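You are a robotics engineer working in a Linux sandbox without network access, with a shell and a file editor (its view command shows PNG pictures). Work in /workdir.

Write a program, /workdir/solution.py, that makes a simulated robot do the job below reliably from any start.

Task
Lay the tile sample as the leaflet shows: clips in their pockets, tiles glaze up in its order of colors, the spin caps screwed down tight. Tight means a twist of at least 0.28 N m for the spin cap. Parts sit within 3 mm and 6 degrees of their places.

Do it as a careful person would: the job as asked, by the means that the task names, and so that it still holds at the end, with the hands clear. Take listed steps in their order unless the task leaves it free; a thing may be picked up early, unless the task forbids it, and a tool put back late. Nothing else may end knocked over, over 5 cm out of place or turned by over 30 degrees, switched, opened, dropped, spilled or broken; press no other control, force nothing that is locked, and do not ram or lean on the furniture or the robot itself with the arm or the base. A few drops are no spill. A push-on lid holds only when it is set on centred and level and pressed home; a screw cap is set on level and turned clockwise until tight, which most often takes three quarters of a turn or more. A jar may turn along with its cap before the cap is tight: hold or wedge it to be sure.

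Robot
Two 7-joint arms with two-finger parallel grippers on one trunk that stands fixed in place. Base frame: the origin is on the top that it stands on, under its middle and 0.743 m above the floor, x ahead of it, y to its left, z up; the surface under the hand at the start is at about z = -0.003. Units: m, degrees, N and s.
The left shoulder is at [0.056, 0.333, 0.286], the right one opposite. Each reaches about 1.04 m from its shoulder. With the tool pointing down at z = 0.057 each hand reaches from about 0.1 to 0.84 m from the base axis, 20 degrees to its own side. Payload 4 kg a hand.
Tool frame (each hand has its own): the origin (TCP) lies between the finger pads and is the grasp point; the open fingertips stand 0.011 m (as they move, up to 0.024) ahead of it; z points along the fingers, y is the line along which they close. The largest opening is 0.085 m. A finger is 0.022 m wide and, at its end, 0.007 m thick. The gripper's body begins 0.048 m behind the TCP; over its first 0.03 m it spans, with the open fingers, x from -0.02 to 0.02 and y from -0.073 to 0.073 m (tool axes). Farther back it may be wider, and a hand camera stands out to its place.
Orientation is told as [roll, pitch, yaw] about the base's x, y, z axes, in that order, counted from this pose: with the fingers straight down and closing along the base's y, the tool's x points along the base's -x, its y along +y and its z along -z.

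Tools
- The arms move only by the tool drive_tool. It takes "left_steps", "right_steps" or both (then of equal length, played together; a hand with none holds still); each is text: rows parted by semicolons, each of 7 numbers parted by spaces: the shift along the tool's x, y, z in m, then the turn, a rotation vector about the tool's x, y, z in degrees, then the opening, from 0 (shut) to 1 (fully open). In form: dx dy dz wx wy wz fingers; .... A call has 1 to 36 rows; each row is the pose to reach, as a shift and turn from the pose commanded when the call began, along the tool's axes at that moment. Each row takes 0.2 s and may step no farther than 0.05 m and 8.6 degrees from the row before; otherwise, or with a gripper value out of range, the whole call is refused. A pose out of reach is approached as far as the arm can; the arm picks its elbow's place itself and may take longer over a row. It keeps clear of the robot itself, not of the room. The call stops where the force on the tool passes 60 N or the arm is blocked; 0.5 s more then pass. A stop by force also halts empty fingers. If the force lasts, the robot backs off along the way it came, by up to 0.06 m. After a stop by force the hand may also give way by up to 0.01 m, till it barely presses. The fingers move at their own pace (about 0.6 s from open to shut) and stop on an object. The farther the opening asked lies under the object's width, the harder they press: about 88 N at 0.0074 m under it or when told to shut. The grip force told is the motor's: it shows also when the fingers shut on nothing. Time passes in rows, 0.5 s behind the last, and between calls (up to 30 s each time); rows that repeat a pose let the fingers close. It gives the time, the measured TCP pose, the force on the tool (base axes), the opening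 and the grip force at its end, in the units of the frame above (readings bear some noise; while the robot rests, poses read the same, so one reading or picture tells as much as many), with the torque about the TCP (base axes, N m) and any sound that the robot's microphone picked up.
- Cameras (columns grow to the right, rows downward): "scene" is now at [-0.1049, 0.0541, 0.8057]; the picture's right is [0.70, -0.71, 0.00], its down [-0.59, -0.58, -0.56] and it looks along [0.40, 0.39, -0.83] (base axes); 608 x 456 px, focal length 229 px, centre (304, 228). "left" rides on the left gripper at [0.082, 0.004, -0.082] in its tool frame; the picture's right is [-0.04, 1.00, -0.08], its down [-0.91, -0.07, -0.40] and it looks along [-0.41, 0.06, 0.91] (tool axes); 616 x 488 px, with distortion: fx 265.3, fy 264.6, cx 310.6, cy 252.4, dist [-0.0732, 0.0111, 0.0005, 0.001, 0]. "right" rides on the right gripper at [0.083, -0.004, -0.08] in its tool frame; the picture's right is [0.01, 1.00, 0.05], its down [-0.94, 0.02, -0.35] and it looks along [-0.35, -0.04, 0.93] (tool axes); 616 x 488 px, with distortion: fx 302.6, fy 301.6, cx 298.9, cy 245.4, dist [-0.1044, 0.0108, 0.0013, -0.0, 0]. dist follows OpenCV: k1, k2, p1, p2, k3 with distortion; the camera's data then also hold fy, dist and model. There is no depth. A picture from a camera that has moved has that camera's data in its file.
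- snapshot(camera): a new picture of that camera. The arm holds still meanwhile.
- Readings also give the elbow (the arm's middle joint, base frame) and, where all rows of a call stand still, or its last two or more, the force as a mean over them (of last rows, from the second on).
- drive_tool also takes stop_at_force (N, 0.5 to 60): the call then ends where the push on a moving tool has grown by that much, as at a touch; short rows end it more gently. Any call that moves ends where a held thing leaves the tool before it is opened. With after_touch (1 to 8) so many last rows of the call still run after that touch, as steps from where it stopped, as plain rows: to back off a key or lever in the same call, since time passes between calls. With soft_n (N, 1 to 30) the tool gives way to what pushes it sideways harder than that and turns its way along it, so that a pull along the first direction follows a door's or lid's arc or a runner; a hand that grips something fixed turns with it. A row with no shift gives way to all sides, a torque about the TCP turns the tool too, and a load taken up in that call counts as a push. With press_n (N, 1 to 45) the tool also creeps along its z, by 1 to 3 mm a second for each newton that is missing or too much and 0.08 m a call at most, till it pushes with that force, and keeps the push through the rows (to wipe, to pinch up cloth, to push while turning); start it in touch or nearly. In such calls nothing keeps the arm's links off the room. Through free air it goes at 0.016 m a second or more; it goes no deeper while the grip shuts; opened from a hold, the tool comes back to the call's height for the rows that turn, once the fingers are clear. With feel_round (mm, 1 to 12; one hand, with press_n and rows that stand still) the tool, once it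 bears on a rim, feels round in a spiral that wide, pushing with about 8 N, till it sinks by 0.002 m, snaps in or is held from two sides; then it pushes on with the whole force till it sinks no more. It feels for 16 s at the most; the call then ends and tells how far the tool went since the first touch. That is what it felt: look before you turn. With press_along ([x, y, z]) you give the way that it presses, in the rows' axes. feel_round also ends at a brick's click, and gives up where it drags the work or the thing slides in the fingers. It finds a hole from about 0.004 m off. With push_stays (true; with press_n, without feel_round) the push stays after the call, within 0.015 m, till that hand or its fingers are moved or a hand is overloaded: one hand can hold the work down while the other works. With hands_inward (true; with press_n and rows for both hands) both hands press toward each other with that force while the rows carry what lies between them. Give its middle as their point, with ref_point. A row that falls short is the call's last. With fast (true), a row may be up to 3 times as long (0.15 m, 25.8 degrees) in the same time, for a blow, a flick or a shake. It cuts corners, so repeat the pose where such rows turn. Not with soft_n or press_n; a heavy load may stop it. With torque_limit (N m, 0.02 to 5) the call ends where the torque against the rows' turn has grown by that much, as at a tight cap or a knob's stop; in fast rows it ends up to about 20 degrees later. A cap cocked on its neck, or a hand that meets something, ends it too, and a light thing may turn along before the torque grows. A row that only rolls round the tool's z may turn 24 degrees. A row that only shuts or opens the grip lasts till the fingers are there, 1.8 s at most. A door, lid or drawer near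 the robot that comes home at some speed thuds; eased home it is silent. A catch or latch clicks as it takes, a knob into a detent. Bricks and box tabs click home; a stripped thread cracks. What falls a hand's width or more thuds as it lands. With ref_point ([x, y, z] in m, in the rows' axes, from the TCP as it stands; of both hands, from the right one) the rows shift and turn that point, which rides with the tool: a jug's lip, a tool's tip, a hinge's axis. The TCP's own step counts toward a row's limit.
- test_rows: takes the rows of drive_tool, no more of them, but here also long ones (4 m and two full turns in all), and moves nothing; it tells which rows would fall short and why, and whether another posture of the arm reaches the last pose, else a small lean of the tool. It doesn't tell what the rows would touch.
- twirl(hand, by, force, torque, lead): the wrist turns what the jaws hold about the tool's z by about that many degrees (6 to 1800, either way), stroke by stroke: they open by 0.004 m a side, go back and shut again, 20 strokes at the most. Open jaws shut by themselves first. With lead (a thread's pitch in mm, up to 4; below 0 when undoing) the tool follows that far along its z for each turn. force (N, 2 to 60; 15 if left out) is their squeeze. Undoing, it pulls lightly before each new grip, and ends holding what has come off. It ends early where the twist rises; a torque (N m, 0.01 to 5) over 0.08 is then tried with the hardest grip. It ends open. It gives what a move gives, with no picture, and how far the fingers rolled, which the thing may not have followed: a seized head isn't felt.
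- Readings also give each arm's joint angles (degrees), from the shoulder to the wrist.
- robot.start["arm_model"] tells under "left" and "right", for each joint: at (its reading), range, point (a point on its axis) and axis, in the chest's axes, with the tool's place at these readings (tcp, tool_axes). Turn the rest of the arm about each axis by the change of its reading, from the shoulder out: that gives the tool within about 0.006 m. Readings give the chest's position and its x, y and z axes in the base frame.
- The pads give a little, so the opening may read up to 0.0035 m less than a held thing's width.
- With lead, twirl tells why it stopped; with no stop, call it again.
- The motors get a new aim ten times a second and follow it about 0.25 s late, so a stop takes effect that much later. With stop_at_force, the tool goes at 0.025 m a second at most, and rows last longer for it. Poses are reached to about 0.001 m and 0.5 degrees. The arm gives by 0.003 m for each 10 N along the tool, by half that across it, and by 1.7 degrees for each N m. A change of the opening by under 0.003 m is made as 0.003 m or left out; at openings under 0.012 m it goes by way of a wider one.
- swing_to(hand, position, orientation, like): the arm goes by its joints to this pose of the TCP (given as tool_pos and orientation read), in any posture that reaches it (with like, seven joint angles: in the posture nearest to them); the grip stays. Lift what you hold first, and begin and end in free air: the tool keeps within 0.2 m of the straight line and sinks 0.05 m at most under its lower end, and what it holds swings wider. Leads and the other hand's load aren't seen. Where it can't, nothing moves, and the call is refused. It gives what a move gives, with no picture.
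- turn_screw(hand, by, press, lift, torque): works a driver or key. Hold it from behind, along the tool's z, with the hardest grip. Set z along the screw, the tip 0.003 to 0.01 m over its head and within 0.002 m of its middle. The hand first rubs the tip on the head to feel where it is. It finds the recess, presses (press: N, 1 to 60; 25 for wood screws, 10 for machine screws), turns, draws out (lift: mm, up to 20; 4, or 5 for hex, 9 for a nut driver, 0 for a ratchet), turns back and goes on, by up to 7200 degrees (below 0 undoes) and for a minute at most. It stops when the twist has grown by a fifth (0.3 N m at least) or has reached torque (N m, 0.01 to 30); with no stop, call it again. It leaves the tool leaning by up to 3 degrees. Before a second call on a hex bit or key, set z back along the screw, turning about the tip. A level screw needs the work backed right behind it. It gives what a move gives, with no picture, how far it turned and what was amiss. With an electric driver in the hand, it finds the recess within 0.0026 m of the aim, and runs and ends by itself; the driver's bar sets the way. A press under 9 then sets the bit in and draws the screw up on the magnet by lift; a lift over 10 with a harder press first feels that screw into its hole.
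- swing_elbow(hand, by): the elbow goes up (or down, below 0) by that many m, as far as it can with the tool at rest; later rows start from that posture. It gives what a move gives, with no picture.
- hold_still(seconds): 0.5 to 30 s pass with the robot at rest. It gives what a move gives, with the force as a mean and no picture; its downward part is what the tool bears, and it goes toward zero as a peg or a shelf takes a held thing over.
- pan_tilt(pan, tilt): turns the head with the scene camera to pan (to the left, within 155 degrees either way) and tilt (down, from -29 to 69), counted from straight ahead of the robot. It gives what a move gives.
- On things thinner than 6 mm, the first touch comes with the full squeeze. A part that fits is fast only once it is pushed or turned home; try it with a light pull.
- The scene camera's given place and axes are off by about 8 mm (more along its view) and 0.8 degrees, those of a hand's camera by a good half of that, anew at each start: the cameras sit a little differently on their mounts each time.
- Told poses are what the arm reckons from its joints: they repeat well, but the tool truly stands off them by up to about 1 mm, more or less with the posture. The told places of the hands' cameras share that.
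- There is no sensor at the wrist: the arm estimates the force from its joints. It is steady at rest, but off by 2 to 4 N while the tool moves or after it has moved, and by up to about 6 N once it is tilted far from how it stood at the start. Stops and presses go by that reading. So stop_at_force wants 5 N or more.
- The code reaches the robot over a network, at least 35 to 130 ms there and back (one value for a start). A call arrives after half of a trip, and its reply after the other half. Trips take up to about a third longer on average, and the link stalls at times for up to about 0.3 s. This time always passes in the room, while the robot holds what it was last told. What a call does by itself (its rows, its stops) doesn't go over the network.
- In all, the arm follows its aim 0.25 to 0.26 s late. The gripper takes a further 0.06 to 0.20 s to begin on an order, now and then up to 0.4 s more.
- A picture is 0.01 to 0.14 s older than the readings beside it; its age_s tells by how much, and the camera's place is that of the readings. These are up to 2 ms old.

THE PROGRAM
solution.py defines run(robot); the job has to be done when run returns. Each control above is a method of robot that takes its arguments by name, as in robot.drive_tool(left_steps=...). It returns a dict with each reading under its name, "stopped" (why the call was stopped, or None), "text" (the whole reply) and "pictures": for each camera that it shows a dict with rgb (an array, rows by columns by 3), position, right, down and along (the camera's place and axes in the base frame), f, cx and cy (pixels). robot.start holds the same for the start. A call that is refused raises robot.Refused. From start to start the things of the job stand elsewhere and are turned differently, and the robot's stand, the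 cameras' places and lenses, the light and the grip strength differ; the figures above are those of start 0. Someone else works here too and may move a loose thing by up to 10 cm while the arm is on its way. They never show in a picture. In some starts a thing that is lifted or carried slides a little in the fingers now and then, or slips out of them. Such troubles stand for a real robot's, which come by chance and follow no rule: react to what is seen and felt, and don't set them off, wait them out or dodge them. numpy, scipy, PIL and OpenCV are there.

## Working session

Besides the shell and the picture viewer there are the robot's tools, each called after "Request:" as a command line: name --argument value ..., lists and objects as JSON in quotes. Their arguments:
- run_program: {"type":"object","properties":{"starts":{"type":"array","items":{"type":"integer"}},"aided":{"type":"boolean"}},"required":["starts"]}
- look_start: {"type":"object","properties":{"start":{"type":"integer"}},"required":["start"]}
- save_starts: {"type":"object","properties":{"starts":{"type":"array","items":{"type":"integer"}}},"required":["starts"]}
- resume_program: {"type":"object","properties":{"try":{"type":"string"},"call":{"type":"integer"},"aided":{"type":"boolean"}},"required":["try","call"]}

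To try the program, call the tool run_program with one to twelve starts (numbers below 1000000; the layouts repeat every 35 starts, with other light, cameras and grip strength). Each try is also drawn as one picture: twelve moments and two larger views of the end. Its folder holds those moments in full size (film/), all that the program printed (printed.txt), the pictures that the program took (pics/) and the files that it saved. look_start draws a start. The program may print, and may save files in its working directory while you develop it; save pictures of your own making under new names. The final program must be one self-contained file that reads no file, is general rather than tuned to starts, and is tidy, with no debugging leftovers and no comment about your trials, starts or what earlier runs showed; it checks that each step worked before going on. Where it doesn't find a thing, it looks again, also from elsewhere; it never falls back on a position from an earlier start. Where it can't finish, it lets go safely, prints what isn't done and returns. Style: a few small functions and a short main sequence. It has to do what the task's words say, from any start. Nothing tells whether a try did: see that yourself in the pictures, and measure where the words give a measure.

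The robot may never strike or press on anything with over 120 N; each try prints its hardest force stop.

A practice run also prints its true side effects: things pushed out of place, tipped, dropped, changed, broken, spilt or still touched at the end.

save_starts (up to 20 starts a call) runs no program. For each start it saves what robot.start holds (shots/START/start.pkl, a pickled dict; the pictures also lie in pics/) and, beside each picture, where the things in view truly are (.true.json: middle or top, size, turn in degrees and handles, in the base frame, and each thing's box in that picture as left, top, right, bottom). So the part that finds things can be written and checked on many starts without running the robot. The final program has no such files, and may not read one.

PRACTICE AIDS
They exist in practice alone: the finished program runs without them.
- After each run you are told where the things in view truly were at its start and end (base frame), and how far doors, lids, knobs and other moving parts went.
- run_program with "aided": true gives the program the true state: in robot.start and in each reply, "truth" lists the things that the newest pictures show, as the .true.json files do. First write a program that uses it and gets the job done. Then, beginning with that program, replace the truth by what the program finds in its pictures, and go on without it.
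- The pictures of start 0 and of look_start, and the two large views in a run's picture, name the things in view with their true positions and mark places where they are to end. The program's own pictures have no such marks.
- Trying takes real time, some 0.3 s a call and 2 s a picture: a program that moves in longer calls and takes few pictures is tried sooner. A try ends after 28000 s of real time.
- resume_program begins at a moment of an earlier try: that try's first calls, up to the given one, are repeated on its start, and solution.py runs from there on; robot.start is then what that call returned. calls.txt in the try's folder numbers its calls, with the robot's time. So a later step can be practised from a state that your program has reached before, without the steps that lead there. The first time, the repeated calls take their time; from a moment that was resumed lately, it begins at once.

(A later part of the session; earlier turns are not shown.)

```bash
cd /workdir && wc -l src/*.py && cat mk.sh && cat src/i_skills.py
```

```text
  151 src/a_geo.py
   55 src/b_models.py
  132 src/c_view.py
  102 src/d_board.py
  146 src/e_parts.py
  148 src/f_hand.py
  214 src/g_bench.py
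  184 src/h_plan.py
  316 src/i_skills.py
   48 src/z_debug.py
 1496 total
#!/bin/bash
# mk.sh [checkpoint.pkl] [extra.py]
cd /workdir; cat src/*.py > core.py; cp core.py solution.py
[ -n "$1" ] && python -c "
import base64,zlib;print('RESUME=%r'%base64.b64encode(zlib.compress(open('$1','rb').read())))" >> solution.py
[ -n "$2" ] && cat $2 >> solution.py
python lint.py solution.py
# ---------------------------------------------------------------- handling the parts

def confirm(views, bench, part):
    """Measure a loose part from close by, and make sure that it is still there."""
    old = part.place #D
    on_table = tilt_of(part.place) < 0.5 and abs(part.place[2, 3] - bench.table[2, 3]) < 0.001
    seen = bench.measure(views, part, ON_LEVEL if on_table else ANY_WAY / 2)
    log('  seen', seen.name, round(seen.score, 2), d6(inv(old) @ seen.place)) #D
    if seen.score < 0.6:
        raise Trouble(f"the {part.name} is not where it was")
    part.place = seen.place


def approach(hand, bench, grip):
    """Bring the fingers close to the part, measuring it on the way, and give the pose that takes it."""
    part, hand.opening = grip.part, grip.opening
    travel(hand, bench, grip.tool(part.place) @ BACK)
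    confirm([hand.look()], bench, part)
    hand.settle(grip.tool(part.place) @ pose(-0.035 * UP))
    confirm([hand.look()], bench, part)
    return grip.tool(part.place)


def drag(hand, bench, plan):
    tile = plan.grip.part
    hand.feel(raised(approach(hand, bench, plan.grip), -0.004), 0.002)
    hand.press(8)
    for place in (corner(tile, plan.goal), plan.goal):
        hand.press(8, (place - tile.place)[:3, 3])
        tile.place = place
    release(hand, bench)


def pick(hand, bench, grip):
    part, goal = grip.part, approach(hand, bench, grip)
    hand.settle(goal @ pose(-0.033 * UP))
    if hand.feel(goal, 0.004, 8):
        raise Trouble(f"the fingers met something beside the {part.name}")
    hand.settle(goal)
    hand.grip(grip.width - 0.01)
    log('  gripped', hand.read('width'), round(grip.width, 4), d6(inv(goal) @ hand.tool), hand.read('force')) #D
    if abs(hand.read("width") - grip.width) > 0.002:
        raise Trouble(f"the {part.name} is not in the fingers")
    error = inv(hand.tool) @ goal
    hand.load, hand.hold = part, pose(error[:3, 3] * (1, 0, 1), turn_of(error) * (0, 1, 0)) @ grip.hold
    hand.drive([raised(goal, 0.005), goal @ BACK], 0.012)
    check_load(hand, bench, hand.look())


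def check_load(hand, bench, view):
    """Make sure that the part is in the fingers, and see whether it has slid."""
    part, freedom = hand.load, np.array([0.004, 0.0003, 0.004, 0.3, 8, 0.3])
    shape = part.shape.at(hand.hold)
    place, share = fit([view], shape, hand.tool, freedom, bench.others(part), (14, 8, 5, 3, 2))
    slide = inv(hand.tool) @ place
    moved = norm(apply(slide, shape.corners()) - shape.corners(), axis=1).max()
    log('  held', round(share, 2), d6(slide), round(moved * 1e3, 1), hand.read('width'), 'SLID' if moved > 0.0035 else '') #D
    if share < (0.5 if moved > 0.0035 else 0.25):
        raise Trouble(f"the {part.name} has slipped")
    if moved > 0.0035:
        hand.hold = slide @ hand.hold
    part.place = hand.tool @ hand.hold


def board_shift(view, bench):
    """How the board appears moved in this view, as the arm's small errors change with its posture."""
    freedom = np.array([0.001, 0.001, 0.001, 0.2, 0.2, 0.2])
    board, share = fit([view], BOARD_LINES.scaled(bench.scale), bench.board, freedom, bench.others())
    log('  board', round(share, 2), d6(inv(bench.board) @ board)) if share < 0.85 else 0 #D
    if share < 0.6:
        raise Trouble("the board is not where it was")
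    return board @ inv(bench.board)


def take_aim(hand, bench, goal):
    """Look at the load and the board together, and give the goal as it appears from here."""
    view = hand.look()
    check_load(hand, bench, view)
    return board_shift(view, bench) @ goal


def inspect(hand, bench, seat, views=()):
    """Measure the seat's part, in the given views or from other sides, and give its pose in the seat's frame."""
    part, side = seat.part, np.copysign(80, stance_of(hand.aim)[3])
    freedom = np.array([0.001, 0.001, 0.003, 1, 1, 0]) if part.kind == "cap" else ANY_WAY / 1.5
    for view in itertools.chain(views, tour(hand, bench, seat.place, [(0.1 * UP, facing, 0) for facing in (side, 0, -side)])):
        shift = board_shift(view, bench)
        seen = bench.measure([view], part, freedom, shift)
        log('  AFTER', seen.name, round(seen.score, 2), d6(inv(shift @ seat.place) @ seen.place)) #D
        if seen.score > 0.55:
            part.place = inv(shift) @ seen.place
            return inv(seat.place) @ part.place
    raise Trouble(f"the {part.name} is not in its seat")


def set_down(hand, bench, plan):
    goal = plan.goal @ plan.grip.stoop
    travel(hand, bench, hand.bringing(raised(goal, 0.06)))
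    hand.feel(hand.bringing(raised(goal, 0.006)), 0.005, 8) or hand.feel(hand.bringing(raised(goal, -0.01)))
    release(hand, bench)
    plan.grip.part.place = plan.goal


def seat_clip(hand, bench, goal):
    """Touch the pocket's rim with the clip's foot, then press it in until it stands lower than that."""
    def height(place, **options):
        hand.drive([raised(hand.aim, 0.003), hand.bringing(raised(place, 0.007))])
        hand.settle(hand.bringing(raised(place, 0.0045)))
        z = hand.press(8, **options)
        log('  press', options, d6(inv(goal) @ hand.tool @ hand.hold), hand.read('force')) #D
        return z

    hand.drive([hand.bringing(raised(goal, 0.01))], 0.012)
    aim = take_aim(hand, bench, goal)
    on_rim = height(aim @ pose((0.004, 0.004, 0)))
    if not any(on_rim - height(aim, **options) > 0.0013 for options in ({}, {"feel_round": 2}, {"feel_round": 4})):
        raise Trouble("the clip does not sink into its pocket")


def lay_tile(hand, bench, goal):
    """Lower the tile askew between the clips' blades, square it, and let it down."""
    tile = hand.load
    clips = solids([part for part in bench.laid if part.kind == "clip"])
    way = max((-1, 1), key=lambda sign: clips.distance(apply(raised(goal, 0.02) @ turned(6 * sign), tile.skin)).min())
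    hand.drive([hand.bringing(raised(goal, z) @ turned(way * yaw)) for z, yaw in ((0.06, 6), (0.016, 6), (0.014, 1.5))], 0.01)
    aim = take_aim(hand, bench, goal)
    hand.settle(hand.bringing(raised(aim, 0.013)))
    log('  square', d6(inv(aim) @ hand.tool @ hand.hold)) #D
    hand.feel(hand.bringing(raised(aim, -0.004)))
    log('  touch', d6(inv(aim) @ hand.tool @ hand.hold), hand.read('force')) #D


def stroke(hand, angle):
    """Turn the held cap clockwise, following its thread with a slight push. Tells whether a twist stopped it."""
    start = raised(hand.aim @ hand.hold, -0.0007)
    turns = np.linspace(0, angle, 4 + abs(angle) // 9)[1:]
    return hand.drive([hand.bringing(raised(start, -LEAD * a / 360) @ turned(-a)) for a in turns], torque_limit=1 if angle < 10 else 0.6)


def start_cap(hand, bench, goal):
    """Lower the cap over the blade until it meets the thread."""
    def threaded(**options):
        if options:
            hand.press(8, **options)
        hand.feel(raised(hand.aim, goal[2, 3] + 0.005 - (hand.aim @ hand.hold)[2, 3]), 0.002)
        log('  touch', options, d6(inv(aim) @ hand.tool @ hand.hold), hand.read('force')) #D
        return (hand.tool @ hand.hold - goal)[2, 3] < 0.026 * bench.scale

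    hand.drive([hand.bringing(raised(goal, 0.043 * bench.scale))], 0.012)
    aim = take_aim(hand, bench, goal)
    hand.settle(hand.bringing(raised(aim, 0.038 * bench.scale)))
    if not (threaded() or threaded(feel_round=4)):
        raise Trouble("the cap does not go over the blade")


def check_clip(hand, bench, seat):
    offset = inspect(hand, bench, seat)
    return norm(offset[:2, 3]) < 0.0028 and norm(turn_of(offset)) < 5.5


def lies_flat(hand, bench, seat):
    """Look at the tile and feel its height. The fingertips stay on it."""
    offset = inspect(hand, bench, seat)
    excess = probe(hand, bench, seat.place[:3, 3] + TILE_TOP * bench.scale * UP)
    return -0.003 < excess < 0.001 and norm(offset[:2, 3]) < 0.0026


def bed_tile(hand, bench, seat):
    """As long as the tile rides on a rail or a clip, slide it home under the fingertips."""
    for _ in range(6):
        if lies_flat(hand, bench, seat):
            release(hand, bench)
            return True
        offset = inv(seat.place) @ seat.part.place
        way = unit(np.degrees(offset[:2, 2]) - 1000 * offset[:2, 3])
        hand.press(10, seat.place[:3, :2] @ way * (abs(way @ offset[:2, 3]) + 0.001))
        log('  RUBBED', way, hand.read('force')) #D
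        release(hand, bench)
    return False


def turn_cap(hand, plan, gap, angle):
    """Take the cap that stands so high over its goal, turn it and let go. Gives the twist that it held against."""
    hand.drive([hand.bringing(raised(plan.goal, gap))], 0.01)
    hand.grip(plan.grip.width - 0.01)
    if stroke(hand, angle):
        stroke(hand, 4)
        log('   stopped') #D
    at, f = d6(inv(plan.goal) @ hand.tool @ hand.hold), hand.read('force') #D
    twist = hand.read("ft_torque")[2]
    hand.grip(plan.grip.opening)
    log('  turn', angle, round(gap * 1e3, 1), round(twist - hand.read("ft_torque")[2], 2), f, at) if twist - hand.read("ft_torque")[2] > 0.12 else 0 #D
    return twist - hand.read("ft_torque")[2]


def reach_over(hand, bench, seat):
    """Bring the open hand over a cap that is on its clip, and give the plan for turning it."""
    plan = choose(hand, plans_at_seat(bench, seat, seat.part), "reach")
    hand.opening, hand.hold = plan.grip.opening, plan.grip.hold
    travel(hand, bench, hand.bringing(raised(plan.goal, 0.06)))
    return plan


def tighten(hand, bench, seat):
    """Screw the cap down, in ever shorter strokes, until it lies on the tiles and holds against the twist asked for."""
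    plan, twist = reach_over(hand, bench, seat), 0
    above = hand.aim
    for _ in range(16):
        gap = inspect(hand, bench, seat, [hand.look()])[2, 3]
        if twist > TIGHT and gap < 0.003:
            return True
        travel(hand, bench, above)
        if twist > TIGHT:
            twist = turn_cap(hand, plan, gap, -60)
        for _ in range(5):
            angle = 8 if twist > 0.12 else 20 if gap < 0.003 else STROKE
            twist = turn_cap(hand, plan, gap, angle)
            gap = max(gap - LEAD * bench.scale * angle / 360, 0)
            seat.part.place = raised(seat.place, gap)
            if twist > TIGHT:
                break
        hand.drive([raised(hand.aim, 0.03), above], 0.012)
    raise Trouble("a cap does not get tight")


def recheck(hand, bench):
    """Make sure that the caps have not dragged a tile off its bed. If they have, slacken them again."""
    for seat in (seat for seat in bench.seats if seat.part.kind == "tile"):
        seat.done = lies_flat(hand, bench, seat)
        release(hand, bench)
    if not all(seat.done for seat in bench.seats):
        log('RECHECK FAILED') #D
        for seat in (seat for seat in bench.seats if seat.name == "cap"):
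            seat.done = False
            turn_cap(hand, reach_over(hand, bench, seat), 0, -60)
            release(hand, bench)


def fill(hand, bench, seat):
    """Take the next step for that seat: bring its part nearer, fit it in, or finish it."""
    if seat.part:
        seat.done = {"clip": check_clip, "tile": bed_tile, "cap": tighten}[seat.part.kind](hand, bench, seat)
        seat.part = seat.part if seat.done else None
        return
    plan = choose(hand, plans(bench, seat), "fetch")
    part = plan.grip.part
    bench.tried.append(plan.grip.tool(part.place))
    if plan.grip.width == 0:
        return drag(hand, bench, plan)
    pick(hand, bench, plan.grip)
    if not plan.final:
        return set_down(hand, bench, plan)
    travel(hand, bench, hand.bringing(raised(plan.goal, 0.06)))
    {"clip": seat_clip, "tile": lay_tile, "cap": start_cap}[part.kind](hand, bench, plan.goal)
    seat.part, part.place, hand.load = part, seat.place, None
    if part.kind == "cap":
        part.place = raised(seat.place, (hand.tool @ hand.hold - seat.place)[2, 3])
        stroke(hand, plan.goal)
    release(hand, bench)


def let_go(hand, bench):
    """Put down whatever the hand still holds, on a free spot or else straight below, and lift the hand clear."""
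    log('let go', hand.read('width'), hand.read('finger_force'), hand.read('force'), d6(hand.tool)[:3], hand.reply['clock']) #D
    if hand.load and hand.read("width") > max(hand.opening + 0.004, 0.0015):
        hand.look() #D
        grip = Grip(hand.load, hand.hold, hand.read("width"), 0)
        with contextlib.suppress(Trouble):
            hand.drive([raised(hand.aim, max(bench.board[2, 3] + 0.06 - (hand.aim @ hand.hold)[2, 3], 0))], 0.01)
            return set_down(hand, bench, choose(hand, cheapest(plans_to_table(bench, hand.load, [grip])), "put down"))
        hand.feel(raised(hand.aim, bench.table[2, 3] - hand.aim[2, 3]), 0.004, 8)
    if hand.load or hand.aim[2, 3] < 0.15:
        release(hand, bench)


def work(hand, bench):
    """Fill the seats in their order."""
    for _ in range(50):
        checkpoint(hand, bench) #D
        if bench.waiting:
            fill(hand, bench, bench.waiting[0])
        else:
            recheck(hand, bench)
            if not bench.waiting:
                return
    raise Trouble("the work does not get on")


def attempt(robot, hand, bench, spread):
    """Look over the work place, from stops spread that wide, and do what is still to be done."""
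    let_go(hand, bench)
    if bench.seats:
        learn_parts(bench, list(tour(hand, bench, bench.board @ np.diag([spread, spread, 1, 1]), OVERVIEW)))
    else:
        spot_board(robot, hand, bench)
        survey(hand, bench)
    work(hand, bench)


def run(robot):
    hand, bench = Hand(robot), Bench()
    get_ready(robot, hand)
    for spread in (1, 1, 1.3, 0.7) * 4:
        try:
            attempt(robot, hand, bench, spread)
            break
        except (Trouble, robot.Refused) as trouble:
            print(f"Looking again, as {trouble}.")
            if give_up(hand, trouble): break #D
    with contextlib.suppress(Trouble, robot.Refused):
        let_go(hand, bench)
        travel(hand, bench, lookout(bench.board[:3, 3] + 0.3 * UP, 0))
    undone = [seat.name for seat in bench.waiting] if bench.seats else ["all parts"]
    print("Not in place: " + ", ".join(undone) if undone else "The tile sample is laid and the caps are tight.")
```

```bash
cd /workdir && cat src/f_hand.py src/g_bench.py
```

```text
# ---------------------------------------------------------------- the hand

def stance_of(tool):
    """The pose as the arm sees it: the wrist's bearing and distance from the shoulder's axis, the TCP's height,
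    where the camera faces (0 is outward) and the tool's lean. Moves that are straight in these suit the joints."""
    wrist = apply(tool, WRIST) - SHOULDER
    local = turned(-heading(wrist)) @ tool @ DOWN
    lean = unit(np.array([-local[1, 2], local[0, 2], 0])) * tilt_of(local)
    return np.array([heading(wrist), norm(wrist[:2]), tool[2, 3], heading((pose(turn=-lean) @ local)[:, 0]), *lean[:2]])


def tool_at(stance):
    bearing, distance, height, facing, *lean = stance
    tool = pose(SHOULDER, bearing * UP) @ pose((distance, 0, 0), (*lean, 0)) @ turned(facing) @ DOWN @ pose(-WRIST)
    return raised(tool, height - tool[2, 3])


def straight(start, end, step=0.03, turn=8):
    change = inv(start) @ end
    shift, twist = change[:3, 3], turn_of(change)
    count = int(max(norm(shift) / step, norm(twist) / turn)) + 1
    return [start @ pose(shift * share, twist * share) for share in np.linspace(0, 1, count + 1)[1:]]


def sweep(start, end, bulge=0, arch=0):
    """Poses from start to end round the shoulder, bulging outward and arching upward on the way."""
    first, last = stance_of(start), stance_of(end)
    count = int((abs(last - first) / (2.5, 0.02, 0.02, 4.5, 4, 4)).max() + np.hypot(bulge, arch) / 0.015) + 1
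    return [tool_at(first + (last - first) * np.sin(phase / 2) ** 2 + np.array([0, bulge, arch, 0, 0, 0]) * np.sin(phase))
            for phase in np.linspace(0, np.pi, count + 1)[1:]]


def lookout(point, facing, pitch=0):
    """A tool pose for a picture, as near to the point as the arm gets with a slight lean."""
    offset = point - SHOULDER
    rise = offset[2] - WRIST[2]
    distance = np.clip(norm(offset[:2]), 0.265, np.sqrt(0.62 ** 2 - rise ** 2))
    lean = np.clip(np.degrees((distance - norm(offset[:2])) / -WRIST[2]), -20, 10)
    return tool_at([heading(offset), distance, point[2], facing, 0, lean]) @ pose(turn=(0, pitch, 0))


class Hand:
    """The left hand. `aim` is the pose last commanded, `load` the part held and `hold` its pose in the tool frame."""

    def __init__(self, robot):
        self.robot, self.reply = robot, robot.start
        self.aim, self.opening = self.tool, self.read("width")
        self.mount, self.load, self.hold = np.eye(4), None, np.eye(4)

    def read(self, name):
        return self.reply["left_" + name]

    @property
    def tool(self):
        turn = Rotation.from_euler("xyz", self.read("orientation"), degrees=True).as_rotvec(degrees=True)
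        return pose(self.read("tool_pos"), turn) @ turned(180) @ DOWN

    def rows(self, path):
        changes = inv(self.aim) @ np.array(path)
        opening = np.clip(self.opening / 0.085, 0, 1)
        return ";".join(" ".join(f"{value:.5f}" for value in (*c[:3, 3], *turn_of(c), opening)) for c in changes)

    def reaches(self, path):
        try:
            verdict = self.robot.test_rows(left_steps=self.rows(path[::-(len(path) // 36 + 1)][::-1]))["text"]
            self.why = verdict[verdict.find('('):][:110] #D
            return "fall short" not in verdict
        except self.robot.Refused:
            return False

    def drive(self, poses, step=0.045, turn=8, **options):
        """Move through the poses. Tells whether one of the options ended the move; any other stop is a trouble."""
        path = [row for start, end in zip([self.aim, *poses], poses) for row in straight(start, end, step, turn)]
        for first in range(0, len(path), 36):
            rows = path[first:first + 36]
            self.reply = self.robot.drive_tool(left_steps=self.rows(rows), **options)
            stopped, short = self.reply["stopped"], "out of reach" in self.reply["text"]
            self.aim = self.tool if stopped or short or "press_n" in options else rows[-1]
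            if short or (stopped and 'asked' not in stopped): log('   !', stopped, self.reply['text'][:150] if short else '') #D
            noise(self.reply) #D
            if short or (stopped and not options):
                raise Trouble(stopped or "the arm fell short")
            if stopped:
                return True
        return False

    def settle(self, goal, within=0.0004):
        """Move to the goal and correct until the readings agree with it across the table."""
        self.drive([goal], 0.01)
        for _ in range(6):
            error = inv(self.tool) @ goal
            if abs(self.tool - goal)[:2, 3].max() < within and norm(error[:3, 3]) < 0.001 and norm(turn_of(error)) < 0.5:
                break
            self.drive([self.aim @ pose(0.7 * error[:3, 3], 0.7 * turn_of(error))])
            self.aim = goal

    def feel(self, goal, step=0.001, force=6):
        """Move toward the goal until the hand bears on something, twice at the same spot. Tells whether it did."""
        spot = np.inf
        while self.drive([goal], step, stop_at_force=force):
            if norm(self.tool[:3, 3] - spot) < 0.003:
                return True
            spot = self.tool[:3, 3]
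        return False

    def press(self, force, shift=0 * UP, **options):
        """Press straight down, moving by the shift, until the hand sinks no more. Gives the height at which it ends."""
        for _ in range(6):
            height = self.tool[2, 3]
            path = [pose(shift * share) @ self.aim for share in np.linspace(0, 1, 5 + int(norm(shift) / 0.005))]
            self.drive(path, press_n=force, press_along=list(-self.aim[2, :3]), **options)
            if height - self.tool[2, 3] < 0.0005:
                break
            shift, options = 0 * UP, {}
        return self.tool[2, 3]

    def bringing(self, place):
        """The tool pose that has the load at that place."""
        return place @ inv(self.hold)

    def grip(self, opening):
        self.opening = opening
        self.drive([self.aim])

    def look(self):
        self.reply = self.robot.hold_still(seconds=0.5)
        picture = self.robot.snapshot(camera="left")["pictures"]["left"]
        open('looks.txt', 'a').write(' '.join(map(str, [self.reply['clock'], self.read('width'), *self.tool.ravel(), *self.hold.ravel()])) + '\n') #D
        return View(picture, self.mount, fingers(self.read("width")).at(self.tool))

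    def look_from(self, shift):
        goals = (self.aim @ pose(sign * np.array(shift)) for sign in (1, -1))
        self.drive([next((goal for goal in goals if self.reaches([goal])), self.aim)])
        return self.look()

    def raise_elbow(self):
        self.reply = self.robot.swing_elbow(hand="left", by=0.2)

    def swing(self, side, position, bearing):
        """Bring an arm into its plain posture, elbow up, with the camera to one side, if it finds a way."""
        with contextlib.suppress(self.robot.Refused):
            self.reply = self.robot.swing_to(hand=side, position=list(position), orientation=[0, 0, wrap(bearing + 90)],
                                             like=[-bearing, 5, 0, 90, 0, 85, 90])
            self.aim = self.tool
            return #D
        log('SWING REFUSED', side) #D


# ---------------------------------------------------------------- the work place and ways through it

class Seat:
    """Where a part of that name belongs, and the part once it is there."""

    def __init__(self, name, place):
        self.name, self.place, self.part, self.done = name, place, None, False


class Bench:
    """What is known of the work place: the board, the seats, the parts and what else stands around."""

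    def __init__(self):
        self.board, self.scale, self.neutral, self.extent = np.eye(4), 1, None, None
        self.stand, self.clutter = Shape(), cKDTree(np.zeros((0, 3)))
        self.seats, self.parts, self.tried = [], [], []

    @property
    def table(self):
        return raised(self.board, -BOARD_HEIGHT * self.scale)

    @property
    def laid(self):
        return [seat.part for seat in self.seats if seat.part]

    @property
    def waiting(self):
        return [seat for seat in self.seats if not seat.done]

    def others(self, part=None):
        return solids([other for other in self.parts if other is not part], self.stand)

    def measure(self, views, part, freedom, shift=np.eye(4)):
        """The part as the views show it near its known place."""
        seen = Part(part.kind, shift @ part.place, self.scale)
        freedom = freedom * (1, 1, 1, 1, 1, part.kind != "cap")
        return measure(views, seen, freedom, self.others(part), self.neutral, (9, 5, 3, 2))

    def room(self, points, part):
        """How far each point lies from everything but the part, up to 0.1."""
        shape = self.others(part) + BASES + BOARD.scaled(self.scale).at(self.board)
        low, high = points.min(0) - 0.1, points.max(0) + 0.1
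        near = Shape(solid for solid in shape.solids if (solid[1].max(0) > low).all() and (solid[1].min(0) < high).all())
        return np.minimum(near.distance(points), self.clutter.query(points, distance_upper_bound=0.1)[0]).clip(max=0.1)

    def slack(self, tool, opening, part=None):
        """The share of the wanted clearance that the hand has; the fingertips need less than its body."""
        local = hand_points(round(opening, 3))
        points = apply(tool, local)
        room = np.minimum(self.room(points, part), points[:, 2] - self.table[2, 3] + 0.003)
        return min(1, (room / np.interp(local[:, 2], (-0.07, -0.02), (0.025, 0.005))).min())


def route(hand, bench, goal, share=1):
    """That share of the lowest way to the goal that keeps the hand and its load clear of things, if there is one."""
    def slack(tool):
        points = apply(tool, hand_points(round(hand.opening, 3))[::3])
        if hand.load:
            points = np.vstack([points, apply(tool @ hand.hold, hand.load.skin)])
        return min(bench.room(points, hand.load).min(), points[:, 2].min() - bench.table[2, 3])

    for margin in (0.022, 0.008):
        margin = min(margin, 0.8 * slack(hand.aim), 0.8 * max(slack(goal), 0.003)) - 0.001
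        for arch, bulge in itertools.product((0, 0.03, 0.06, 0.1, 0.16, 0.24, 0.32), (0, 0.07, -0.07, -0.15)):
            path = sweep(hand.aim, goal, bulge, arch)
            leg = path[:int(share * len(path)) + 1]
            if all(slack(tool) > margin for tool in path) and hand.reaches(leg):
                log('route', len(path), arch, bulge, round(margin, 3), share) if arch > 0.06 or share < 1 or margin < 0.006 else 0 #D
                return leg
    log('NO ROUTE', stance_of(goal) * (1, 1e3, 1e3, 1, 1, 1), getattr(hand, 'why', '')) #D
    return []


def travel(hand, bench, goal):
    """Go to the goal. Where no whole way will do, go half of one, or over the board, and try again from there."""
    hubs = [lookout(bench.board[:3, 3] + 0.15 * UP, facing) for facing in (stance_of(hand.aim)[3], 0, stance_of(goal)[3])]
    for stop, share in [(hand.aim, 1), (goal, 0.5)] + [(hub, 1) for hub in hubs]:
        if stop is not hand.aim:
            hand.drive(route(hand, bench, stop, share))
            hand.raise_elbow()
        if path := route(hand, bench, goal):
            return hand.drive(path)
    raise Trouble("there is no clear way for the hand")


def tour(hand, bench, frame, stops):
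    """Visit the stops that can be reached, each a point in the frame, a facing and a pitch, and look from each."""
    for point, facing, pitch in stops:
        hand.opening = 0.085 if hand.aim[2, 3] > 0.13 else hand.opening
        if path := route(hand, bench, lookout(apply(frame, point), facing, pitch)):
            hand.drive(path)
            yield hand.look()


def release(hand, bench):
    """Open the fingers a little and lift them off, upward or backward, where there is more room."""
    hand.load = None
    hand.grip(max(hand.read("width") + 0.005, 0.013))
    ways = [straight(hand.aim, end, 0.012) for end in (raised(hand.aim, 0.055), hand.aim @ BACK)]
    hand.drive(max(ways, key=lambda way: min(bench.slack(tool, hand.opening) for tool in way[1:])))


def probe(hand, bench, point):
    """Press the shut fingers on the surface at the point. Gives how much higher than the point it is."""
    def hover(facing):
        tool = lookout(point + fingertip(0) * UP, facing)
        return raised(tool, point[2] + 0.012 - apply(tool, hand_points(0))[:, 2].min())

    facings = sorted(range(-80, 81, 20), key=lambda facing: abs(facing - stance_of(hand.aim)[3]))
    above = max(map(hover, facings), key=lambda tool: bench.slack(raised(tool, -0.006), 0))
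    hand.opening = 0
    travel(hand, bench, raised(above, 0.05))
    hand.drive([above], 0.01)
    hand.feel(raised(above, -0.014))
    excess = hand.press(10) - above[2, 3] + 0.012
    log('  probe', round(excess * 1e3, 1), stance_of(above)[3:]) #D
    return excess


# ---------------------------------------------------------------- looking over the work place

SPOTS = [(0.1, 0), (0.1, 0.26), (-0.15, 0.26), (-0.12, 0), (-0.1, -0.24), (0.1, -0.26)]
OVERVIEW = [((*spot, 0.33), -80, 0) for spot in SPOTS] + [((*spot, 0.33), 80, 0) for spot in SPOTS[::-1]]
CLOSE_UPS = [(height * UP, facing, pitch) for height, facing, pitch in (
    (0.2, 80, 0), (0.1, 80, 0), (0.12, 60, 20), (0.14, 80, -20), (0.13, 0, 0), (0.14, -80, -20), (0.12, -60, 20), (0.1, -80, 0))]


def get_ready(robot, hand):
    """Raise both hands and park the right one."""
    rises = {side: np.linspace(0, robot.start[side + "_tool_pos"][2] - 0.4, 9)[1:] for side in ("left", "right")}
    hand.reply = robot.drive_tool(**{side + "_steps": ";".join(f"0 0 {z:.4f} 0 0 0 1" for z in rises[side]) for side in rises})
    hand.aim = hand.tool
    hand.swing("right", (0.42, -0.33, 0.4), 0)
    hand.swing("right", (0.2, -0.62, 0.4), -64)


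def spot_board(robot, hand, bench):
    """Find the board with the scene camera, with the left arm out of the way if need be, and bring that hand over it."""
    pan, tilt = robot.start["head pan, tilt"]
    for bearing, glance in ((-20, 0), (60, 25), (100, -25), (30, 0)):
        score, bench.board, bench.scale = find_board([View(robot.snapshot(camera="scene")["pictures"]["scene"])])
        log('scene', score, bench.board[:3, 3] * 1e3) #D
        if score > 0.55:
            above = lookout(bench.board[:3, 3] + 0.39 * UP, -90)
            return hand.swing("left", above[:3, 3], stance_of(above)[0])
        for step in np.linspace(stance_of(hand.aim)[0], bearing, 3)[1:]:
            hand.swing("left", tool_at([step, 0.35, 0.4, -90, 0, 0])[:3, 3], step)
        robot.pan_tilt(pan=pan + glance, tilt=tilt)
    raise Trouble("the board is not to be seen")


def learn_board(hand, bench, views, height_doubt):
    bench.board, bench.scale, hand.mount, share = calibrate(views, bench.board, bench.scale, hand.mount, height_doubt)
    log('calibrated', share, d6(bench.board), bench.scale) #D
    if share < 0.7:
        raise Trouble("the board cannot be measured")


def learn_seats(bench, colours):
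    """List the seats in the order of the leaflet's steps."""
    def seat(name, spot, height):
        return Seat(name, bench.board @ pose(np.array([*spot, height]) * bench.scale, 90 * UP))

    log(colours) #D
    bench.seats = ([seat("clip", spot, -POCKET_DEPTH) for spot in POCKETS]
                   + [seat(colour + " tile", spot, 0) for colour, spot in zip(colours, SLOTS)]
                   + [seat("cap", spot, TILE_TOP) for spot in POCKETS])


def learn_clutter(bench, clouds):
    """Keep the points that two stops agree on and that belong neither to the table nor to the kit."""
    clouds = [cloud[cloud[:, 2] > bench.table[2, 3] + 0.02] for cloud in clouds]
    points = np.unique(np.round(np.vstack(clouds) / 0.004), axis=0) * 0.004
    votes = sum(cKDTree(cloud).query(points)[0] < 0.008 for cloud in clouds)
    kit = solids(bench.parts, BOARD.scaled(bench.scale).at(bench.board))
    apart = np.minimum(kit.distance(points), kit.distance(points - 0.02 * UP))
    bench.clutter = cKDTree(points[(votes > 1) & (apart > 0.022) & ((bench.stand + BASES).distance(points) > 0.025)])


def learn_parts(bench, views):
    """Strike off a part that has not stayed in its seat, and find the loose ones."""
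    for seat in bench.seats:
        if seat.part and not seat.done and bench.measure(views, seat.part, ANY_WAY / 3).score < 0.5:
            log('STRUCK OFF', seat.name) #D
            seat.part = None
    fixed = solids(bench.laid, bench.stand + BOARD.scaled(bench.scale).at(bench.board))
    wanted = [seat.name for seat in bench.seats if not seat.part]
    bench.parts = bench.laid + find_parts(views, wanted, bench.table, bench.scale, bench.neutral, fixed)
    log('parts', *[p.name[:2] + ' %.2f' % p.score + (' %s' % d6(p.place) if tilt_of(p.place) > 0.5 else '') for p in bench.parts if p not in bench.laid]) #D


def survey(hand, bench):
    """Measure the board, read the leaflet, and find the parts and the things to keep clear of."""
    stereo = [(view, [hand.look_from(shift) for shift in ((0.03, 0, 0), (-0.03, 0.03, 0))])
              for view in tour(hand, bench, bench.board, OVERVIEW)]
    views = [view for view, _ in stereo]
    _, bench.board, bench.scale = find_board(views)
    learn_board(hand, bench, views, 0.01)
    bench.stand, colours = read_leaflet(views, find_sheet(views, bench.board, bench.table[2, 3]))
    close_ups = list(tour(hand, bench, bench.board, CLOSE_UPS))
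    bench.board = raised(bench.board, probe(hand, bench, bench.board[:3, 3]))
    release(hand, bench)
    learn_board(hand, bench, views + close_ups, 0)
    learn_seats(bench, colours)
    around = grid(bench.table, 0.15, 0.3, 0.005)
    mosaic = middle_value([view.colours(around) for view in views])
    bench.neutral = np.nanmedian(mosaic[FRAME.scaled(bench.scale).at(bench.board).distance(around) > 0.01], 0)
    learn_parts(bench, views)
    bench.extent = Delaunay(solids(bench.parts, bench.stand + BASES).corners()[:, :2])
    for view in itertools.chain(*(neighbours for _, neighbours in stereo)):
        view.camera = view.told @ hand.mount
    learn_clutter(bench, [relief(view, neighbours) for view, neighbours in stereo])
```

```bash
cd /workdir && cat src/h_plan.py src/z_debug.py
```

```text
# ---------------------------------------------------------------- choosing grips

STROKE = 120
Plan = collections.namedtuple("Plan", "cost grip goal final")


class Grip:
    """A way to take a part: `hold` is the part's pose in the tool frame."""

    def __init__(self, part, hold, width, cost):
        self.part, self.hold, self.width, self.cost = part, hold, width, cost
        self.opening = width + (0.006 if part.kind == "tile" else 0.013)

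    def tool(self, place):
        return place @ inv(self.hold)

    def stoop(self):
        """How a clip or cap that is held from the side leans as it is set down, to fall the rest of the way upright."""
        lean = tilt_of(self.hold @ DOWN)
        angle = lean - 28 if lean > 47 and self.part.kind != "tile" else 0
        tilted = pose(turn=angle * unit(np.cross(UP, self.hold[2, :3])))
        return raised(tilted, -apply(tilted, self.part.skin)[:, 2].min())


def cheapest(plans, count=None):
    return sorted((plan for plan in plans if plan.cost < np.inf), key=lambda plan: plan.cost)[:count]


def alike_turns(part):
    """The turns about its axis that leave the part as it is."""
    return [turned(yaw) for yaw in range(0, 360, 15 if part.kind == "cap" else 180)]


def pinches(part, place):
    """Where the part can be pinched: frames at the height of the fingertips' lowest corner with y along
    the closing line, each with the part's width there and a cost."""
    if part.kind == "tile":
        return [(pose((x, 0, 0.0055)), 0.05, (x / 0.03) ** 2) for x in np.linspace(-0.04, 0.04, 9)]
    if tilt_of(place) > 150:
        return [(raised(DOWN, 0.012), 0.04 if part.kind == "cap" else 0.032, 0)]
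    sides = [(0, 0.0272, 0)] if part.kind == "cap" else [(0, 0.0025, 0), (90, 0.0125, 3)]
    spots = [(x, 0, 0.007) for x in (-0.011, -0.007, 0.007, 0.011)] if tilt_of(place) > 45 else [(0, 0, 0.01 if part.kind == "cap" else 0.018)]
    return [(turned(yaw) @ pose(spot), width, cost) for yaw, width, cost in sides for spot in spots]


def grips(part, frames, scale):
    for (frame, width, cost), turn, pitch in itertools.product(frames, alike_turns(part), range(-65, 66, 5)):
        rise = 0.011 * (np.cos(np.radians(pitch)) + abs(np.sin(np.radians(pitch))))
        tool = frame @ pose(rise * UP, (0, pitch, 0)) @ DOWN @ pose((0.011 - fingertip(width * scale)) * UP)
        yield Grip(part, inv(turn @ raised(tool, frame[2, 3] * (scale - 1))), width * scale, cost)


def strain(tool):
    """How awkward the pose is for the arm."""
    _, distance, _, facing, *lean = stance_of(tool)
    if not 0.25 < distance < 0.69 or abs(facing) > 165:
        return np.inf
    return (np.interp(distance, (0.25, 0.28, 0.6, 0.69), (1, 0, 0, 2)) + np.interp(abs(facing), (0, 85, 165), (0, 0.1, 7))
            + (norm(lean) / 25) ** 2)


def effort(bench, grip, tools):
    """The cost of having the hand at these poses: strain, nearness to things, and earlier tries at the same spot."""
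    cost = max(strain(tool) for tool in tools)
    if cost == np.inf:
        return cost
    slack = min(bench.slack(tool, grip.opening, grip.part) for tool in tools)
    repeats = sum(abs(tools[0] - tool)[:3, 3].max() < 0.01 and abs(tools[0] - tool).max() < 0.25 for tool in bench.tried)
    return cost + 8 * (1 - slack) ** 2 + 2 * repeats if slack > 0.1 else np.inf


def taking(grip, place):
    """The poses that the hand passes to take the part from that place, from the lowest up."""
    return [grip.tool(place), grip.tool(place) @ pose(-0.03 * UP), grip.tool(place) @ BACK]


def putting(grip, goal, final):
    """The poses that the hand passes to bring the part to the goal, from the lowest up."""
    if final and grip.part.kind == "cap":
        return [grip.tool(raised(goal, z) @ turned(-a)) for z, a in ((0, STROKE), (0, STROKE / 2), (0, 0), (0.06, 0))]
    return [grip.tool(raised(goal if final else goal @ grip.stoop, z)) for z in (0.008 * final, 0.03, 0.06)]


def takes(bench, part, place, frames):
    """The grips at those frames that can take the part from that place, the best first."""
    choices = list(grips(part, frames, bench.scale))
    for grip in choices:
        grip.cost += effort(bench, grip, taking(grip, place))
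    return cheapest(choices)


def plans_to_seat(bench, seat, choices):
    known = {}
    for grip in choices:
        for goal in seat.place @ np.array(alike_turns(grip.part)):
            key = np.int32(np.round(grip.tool(goal) * 1000)).tobytes()
            if key not in known:
                known[key] = effort(bench, grip, putting(grip, goal, True))
            yield Plan(grip.cost + 1.5 * known[key], grip, goal, True)


def plans_at_seat(bench, seat, part):
    return cheapest(plans_to_seat(bench, seat, grips(part, pinches(part, seat.place), bench.scale)))


def free_spots(bench, part):
    """A few clear places on the table among the kit, handy for the arm and near the part."""
    points = grid(bench.table, 0.3, 0.4, 0.02).reshape(-1, 3)
    points = points[bench.extent.find_simplex(points[:, :2]) >= 0]
    room = np.min([bench.room(points + z * UP, part) for z in (0.005, 0.04, 0.1, 0.16)], 0)
    distance = norm((points - SHOULDER)[:, :2], axis=1)
    cost = np.interp(distance, (0.1, 0.3, 0.55, 0.8), (3, 0, 0, 3)) + norm(points - part.place[:3, 3], axis=1) - 30 * room
    spots = []
    for point in points[cost.argsort()]:
        if len(spots) < 6 and all(norm(point - spot) > 0.06 for spot in spots):
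            spots.append(point)
    return spots


def plans_to_table(bench, part, choices):
    for spot, yaw in itertools.product(free_spots(bench, part), range(0, 360, 20)):
        goal = pose(spot, yaw * UP)
        room = bench.room(apply(goal, part.skin), part).min()
        for grip in choices if room > 0.008 else ():
            cost = effort(bench, grip, putting(grip, goal, False)) + 0.02 / room + norm(spot - part.place[:3, 3])
            yield Plan(grip.cost + cost, grip, goal, False)


def plans_by_way_of_table(bench, seat, part, choices):
    """Ways to set the part down where a grip that suits the seat can take it; the cost covers both moves."""
    onward = plans_at_seat(bench, seat, part)[:1 if part.kind == "cap" else 6]
    for plan in cheapest(plans_to_table(bench, part, choices), 80):
        costs = [later.cost + effort(bench, later.grip, taking(later.grip, plan.goal @ turn)[:1])
                 for later in onward for turn in alike_turns(part)[::2]]
        yield plan._replace(cost=plan.cost + min(costs, default=np.inf) + 2)


def corner(tile, goal):
    """Where a tile that is drawn lengthwise and then sideways to the goal changes its direction."""
    return tile.place @ pose((inv(tile.place) @ goal)[:3, 3] * (1, 0, 0))


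def plans_to_drag(bench, tile):
    """Ways to draw a tile that cannot be pinched where it lies into the open, under the fingertips."""
    touches = takes(bench, tile, tile.place, [(pose(TILE_TOP * UP, yaw * UP), 0, 0) for yaw in range(0, 180, 20)])
    least = min(0.002, bench.room(apply(tile.place, tile.skin), tile).min() - 0.003)
    for along, across in itertools.product(np.linspace(-0.2, 0.2, 9), np.linspace(-0.08, 0.08, 5)):
        goal = tile.place @ pose((along, across, 0))
        way = straight(tile.place, corner(tile, goal)) + straight(corner(tile, goal), goal)
        if bench.extent.find_simplex(goal[:2, 3]) >= 0 and all(bench.room(apply(p, tile.skin), tile).min() > least for p in way):
            for later, grip in itertools.product(takes(bench, tile, goal, pinches(tile, goal)[1::3])[:1], touches[:24:3]):
                cost = effort(bench, grip, [grip.tool(place) for place in way]) + len(way) / 4
                yield Plan(later.cost + grip.cost + cost, grip, goal, False)


def plans(bench, seat):
    """Ways to get a part to the seat, the best first."""
    options = {part: takes(bench, part, part.place, pinches(part, part.place))
               for part in bench.parts if part.name == seat.name and part not in bench.laid}
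    found = list(plans_to_seat(bench, seat, itertools.chain(*options.values())))
    for part, choices in options.items():
        if part.kind == "tile" and all(grip.cost > 9 for grip in choices):
            found += plans_to_drag(bench, part)
        if choices and all(plan.cost > choices[0].cost + 3 for plan in found):
            found += plans_by_way_of_table(bench, seat, part, choices[:3])
    return cheapest(found)


def choose(hand, plans, what):
    """The first of the plans whose poses the arm reaches."""
    hand.raise_elbow()
    skipped = [] #D
    for plan in plans[:60]:
        legs = [putting(plan.grip, plan.goal, plan.final)]
        legs += [taking(plan.grip, plan.grip.part.place)] if what == "fetch" else []
        if all(hand.reaches(sweep(hand.aim, leg[-1], 0, 0.1) + leg[::-1]) for leg in legs):
            log('PLAN', what, plan.grip.part.name, 'final' if plan.final else 'STAGE', round(plan.grip.cost, 1), round(plan.cost, 1), 'w', plan.grip.width, 'pitch', round(np.degrees(np.arcsin(-plan.grip.hold[0, 2]))), *[stance_of(leg[0]) * (1, 1e3, 1e3, 1, 1, 1) for leg in legs[::-1]], hand.reply['clock'], 'real', round(time.time() - T0)) #D
            log('  unreachable', *skipped[:1], len(skipped)) if skipped else 0 #D
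            return plan
        skipped.append(hand.why) #D
    raise Trouble(f"there is no way to {what} the part")


import pickle, time, copy
np.set_printoptions(suppress=True, precision=1, linewidth=200)
RESUME = False; QUICK = False; T0 = time.time()
def d6(T): return np.r_[T[:3, 3] * 1000, turn_of(T)]
def log(*a): print(*[round(float(x), 4) if isinstance(x, (float, np.floating)) else '[' + ' '.join('%.1f' % v for v in x) + ']' if isinstance(x, np.ndarray) else x for x in a], file=open('log.txt', 'a'))
def noise(r):
    for l in r['text'].split('\n'):
        if any(w in l for w in ('sound', 'heard', 'thud', 'click', 'crack')): log('   ~', l[:200])
def checkpoint(hand, bench):
    h = copy.copy(hand); h.robot = None; h.reply = {k: v for k, v in hand.reply.items() if k != 'pictures'}
    pickle.dump(freeze((h, bench)), open('cp_%.2f.pkl' % hand.reply['clock'], 'wb'))
def freeze(x, memo=None):
    memo = {} if memo is None else memo
    if type(x).__name__ in ('Hand', 'Bench', 'Part', 'Seat', 'Shape', 'Grip'):
        if id(x) not in memo:
            memo[id(x)] = d = {'@': type(x).__name__}; d.update({k: freeze(v, memo) for k, v in vars(x).items()})
        return memo[id(x)]
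    return type(x)(freeze(v, memo) for v in x) if type(x) in (list, tuple) else x
def thaw(x, memo=None):
    memo = {} if memo is None else memo
    if type(x) is dict and '@' in x:
        if id(x) not in memo:
            memo[id(x)] = o = object.__new__(globals()[x['@']]); vars(o).update({k: thaw(v, memo) for k, v in x.items() if k != '@'})
        return memo[id(x)]
    return type(x)(thaw(v, memo) for v in x) if type(x) in (list, tuple) else x
def restore(robot):
    import base64, zlib
    hand, bench = thaw(pickle.loads(zlib.decompress(base64.b64decode(RESUME)))); hand.robot, hand.reply = robot, robot.start
    return hand, bench

TROUBLES = []
def give_up(hand, trouble):
    log('TROUBLE', str(trouble)[:200], hand.reply['clock']); TROUBLES.append(str(trouble)); return TROUBLES.count(str(trouble)) > 2 and len(set(TROUBLES[-3:])) == 1 or len(TROUBLES) > 7
_run, _attempt = run, attempt
def run(robot):
    global attempt, get_ready, Hand, Bench
    if RESUME:
        hand, bench = restore(robot); H, B = Hand, Bench
        def get_ready(r, h):
            global Hand, Bench
            Hand, Bench = H, B
        Hand, Bench = (lambda r: hand), (lambda: bench)
        def attempt(robot, hand, bench, spread):
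            global attempt
            attempt = _attempt; prelude(hand, bench)
            work(hand, bench)
    _run(robot)
def prelude(hand, bench): pass
```

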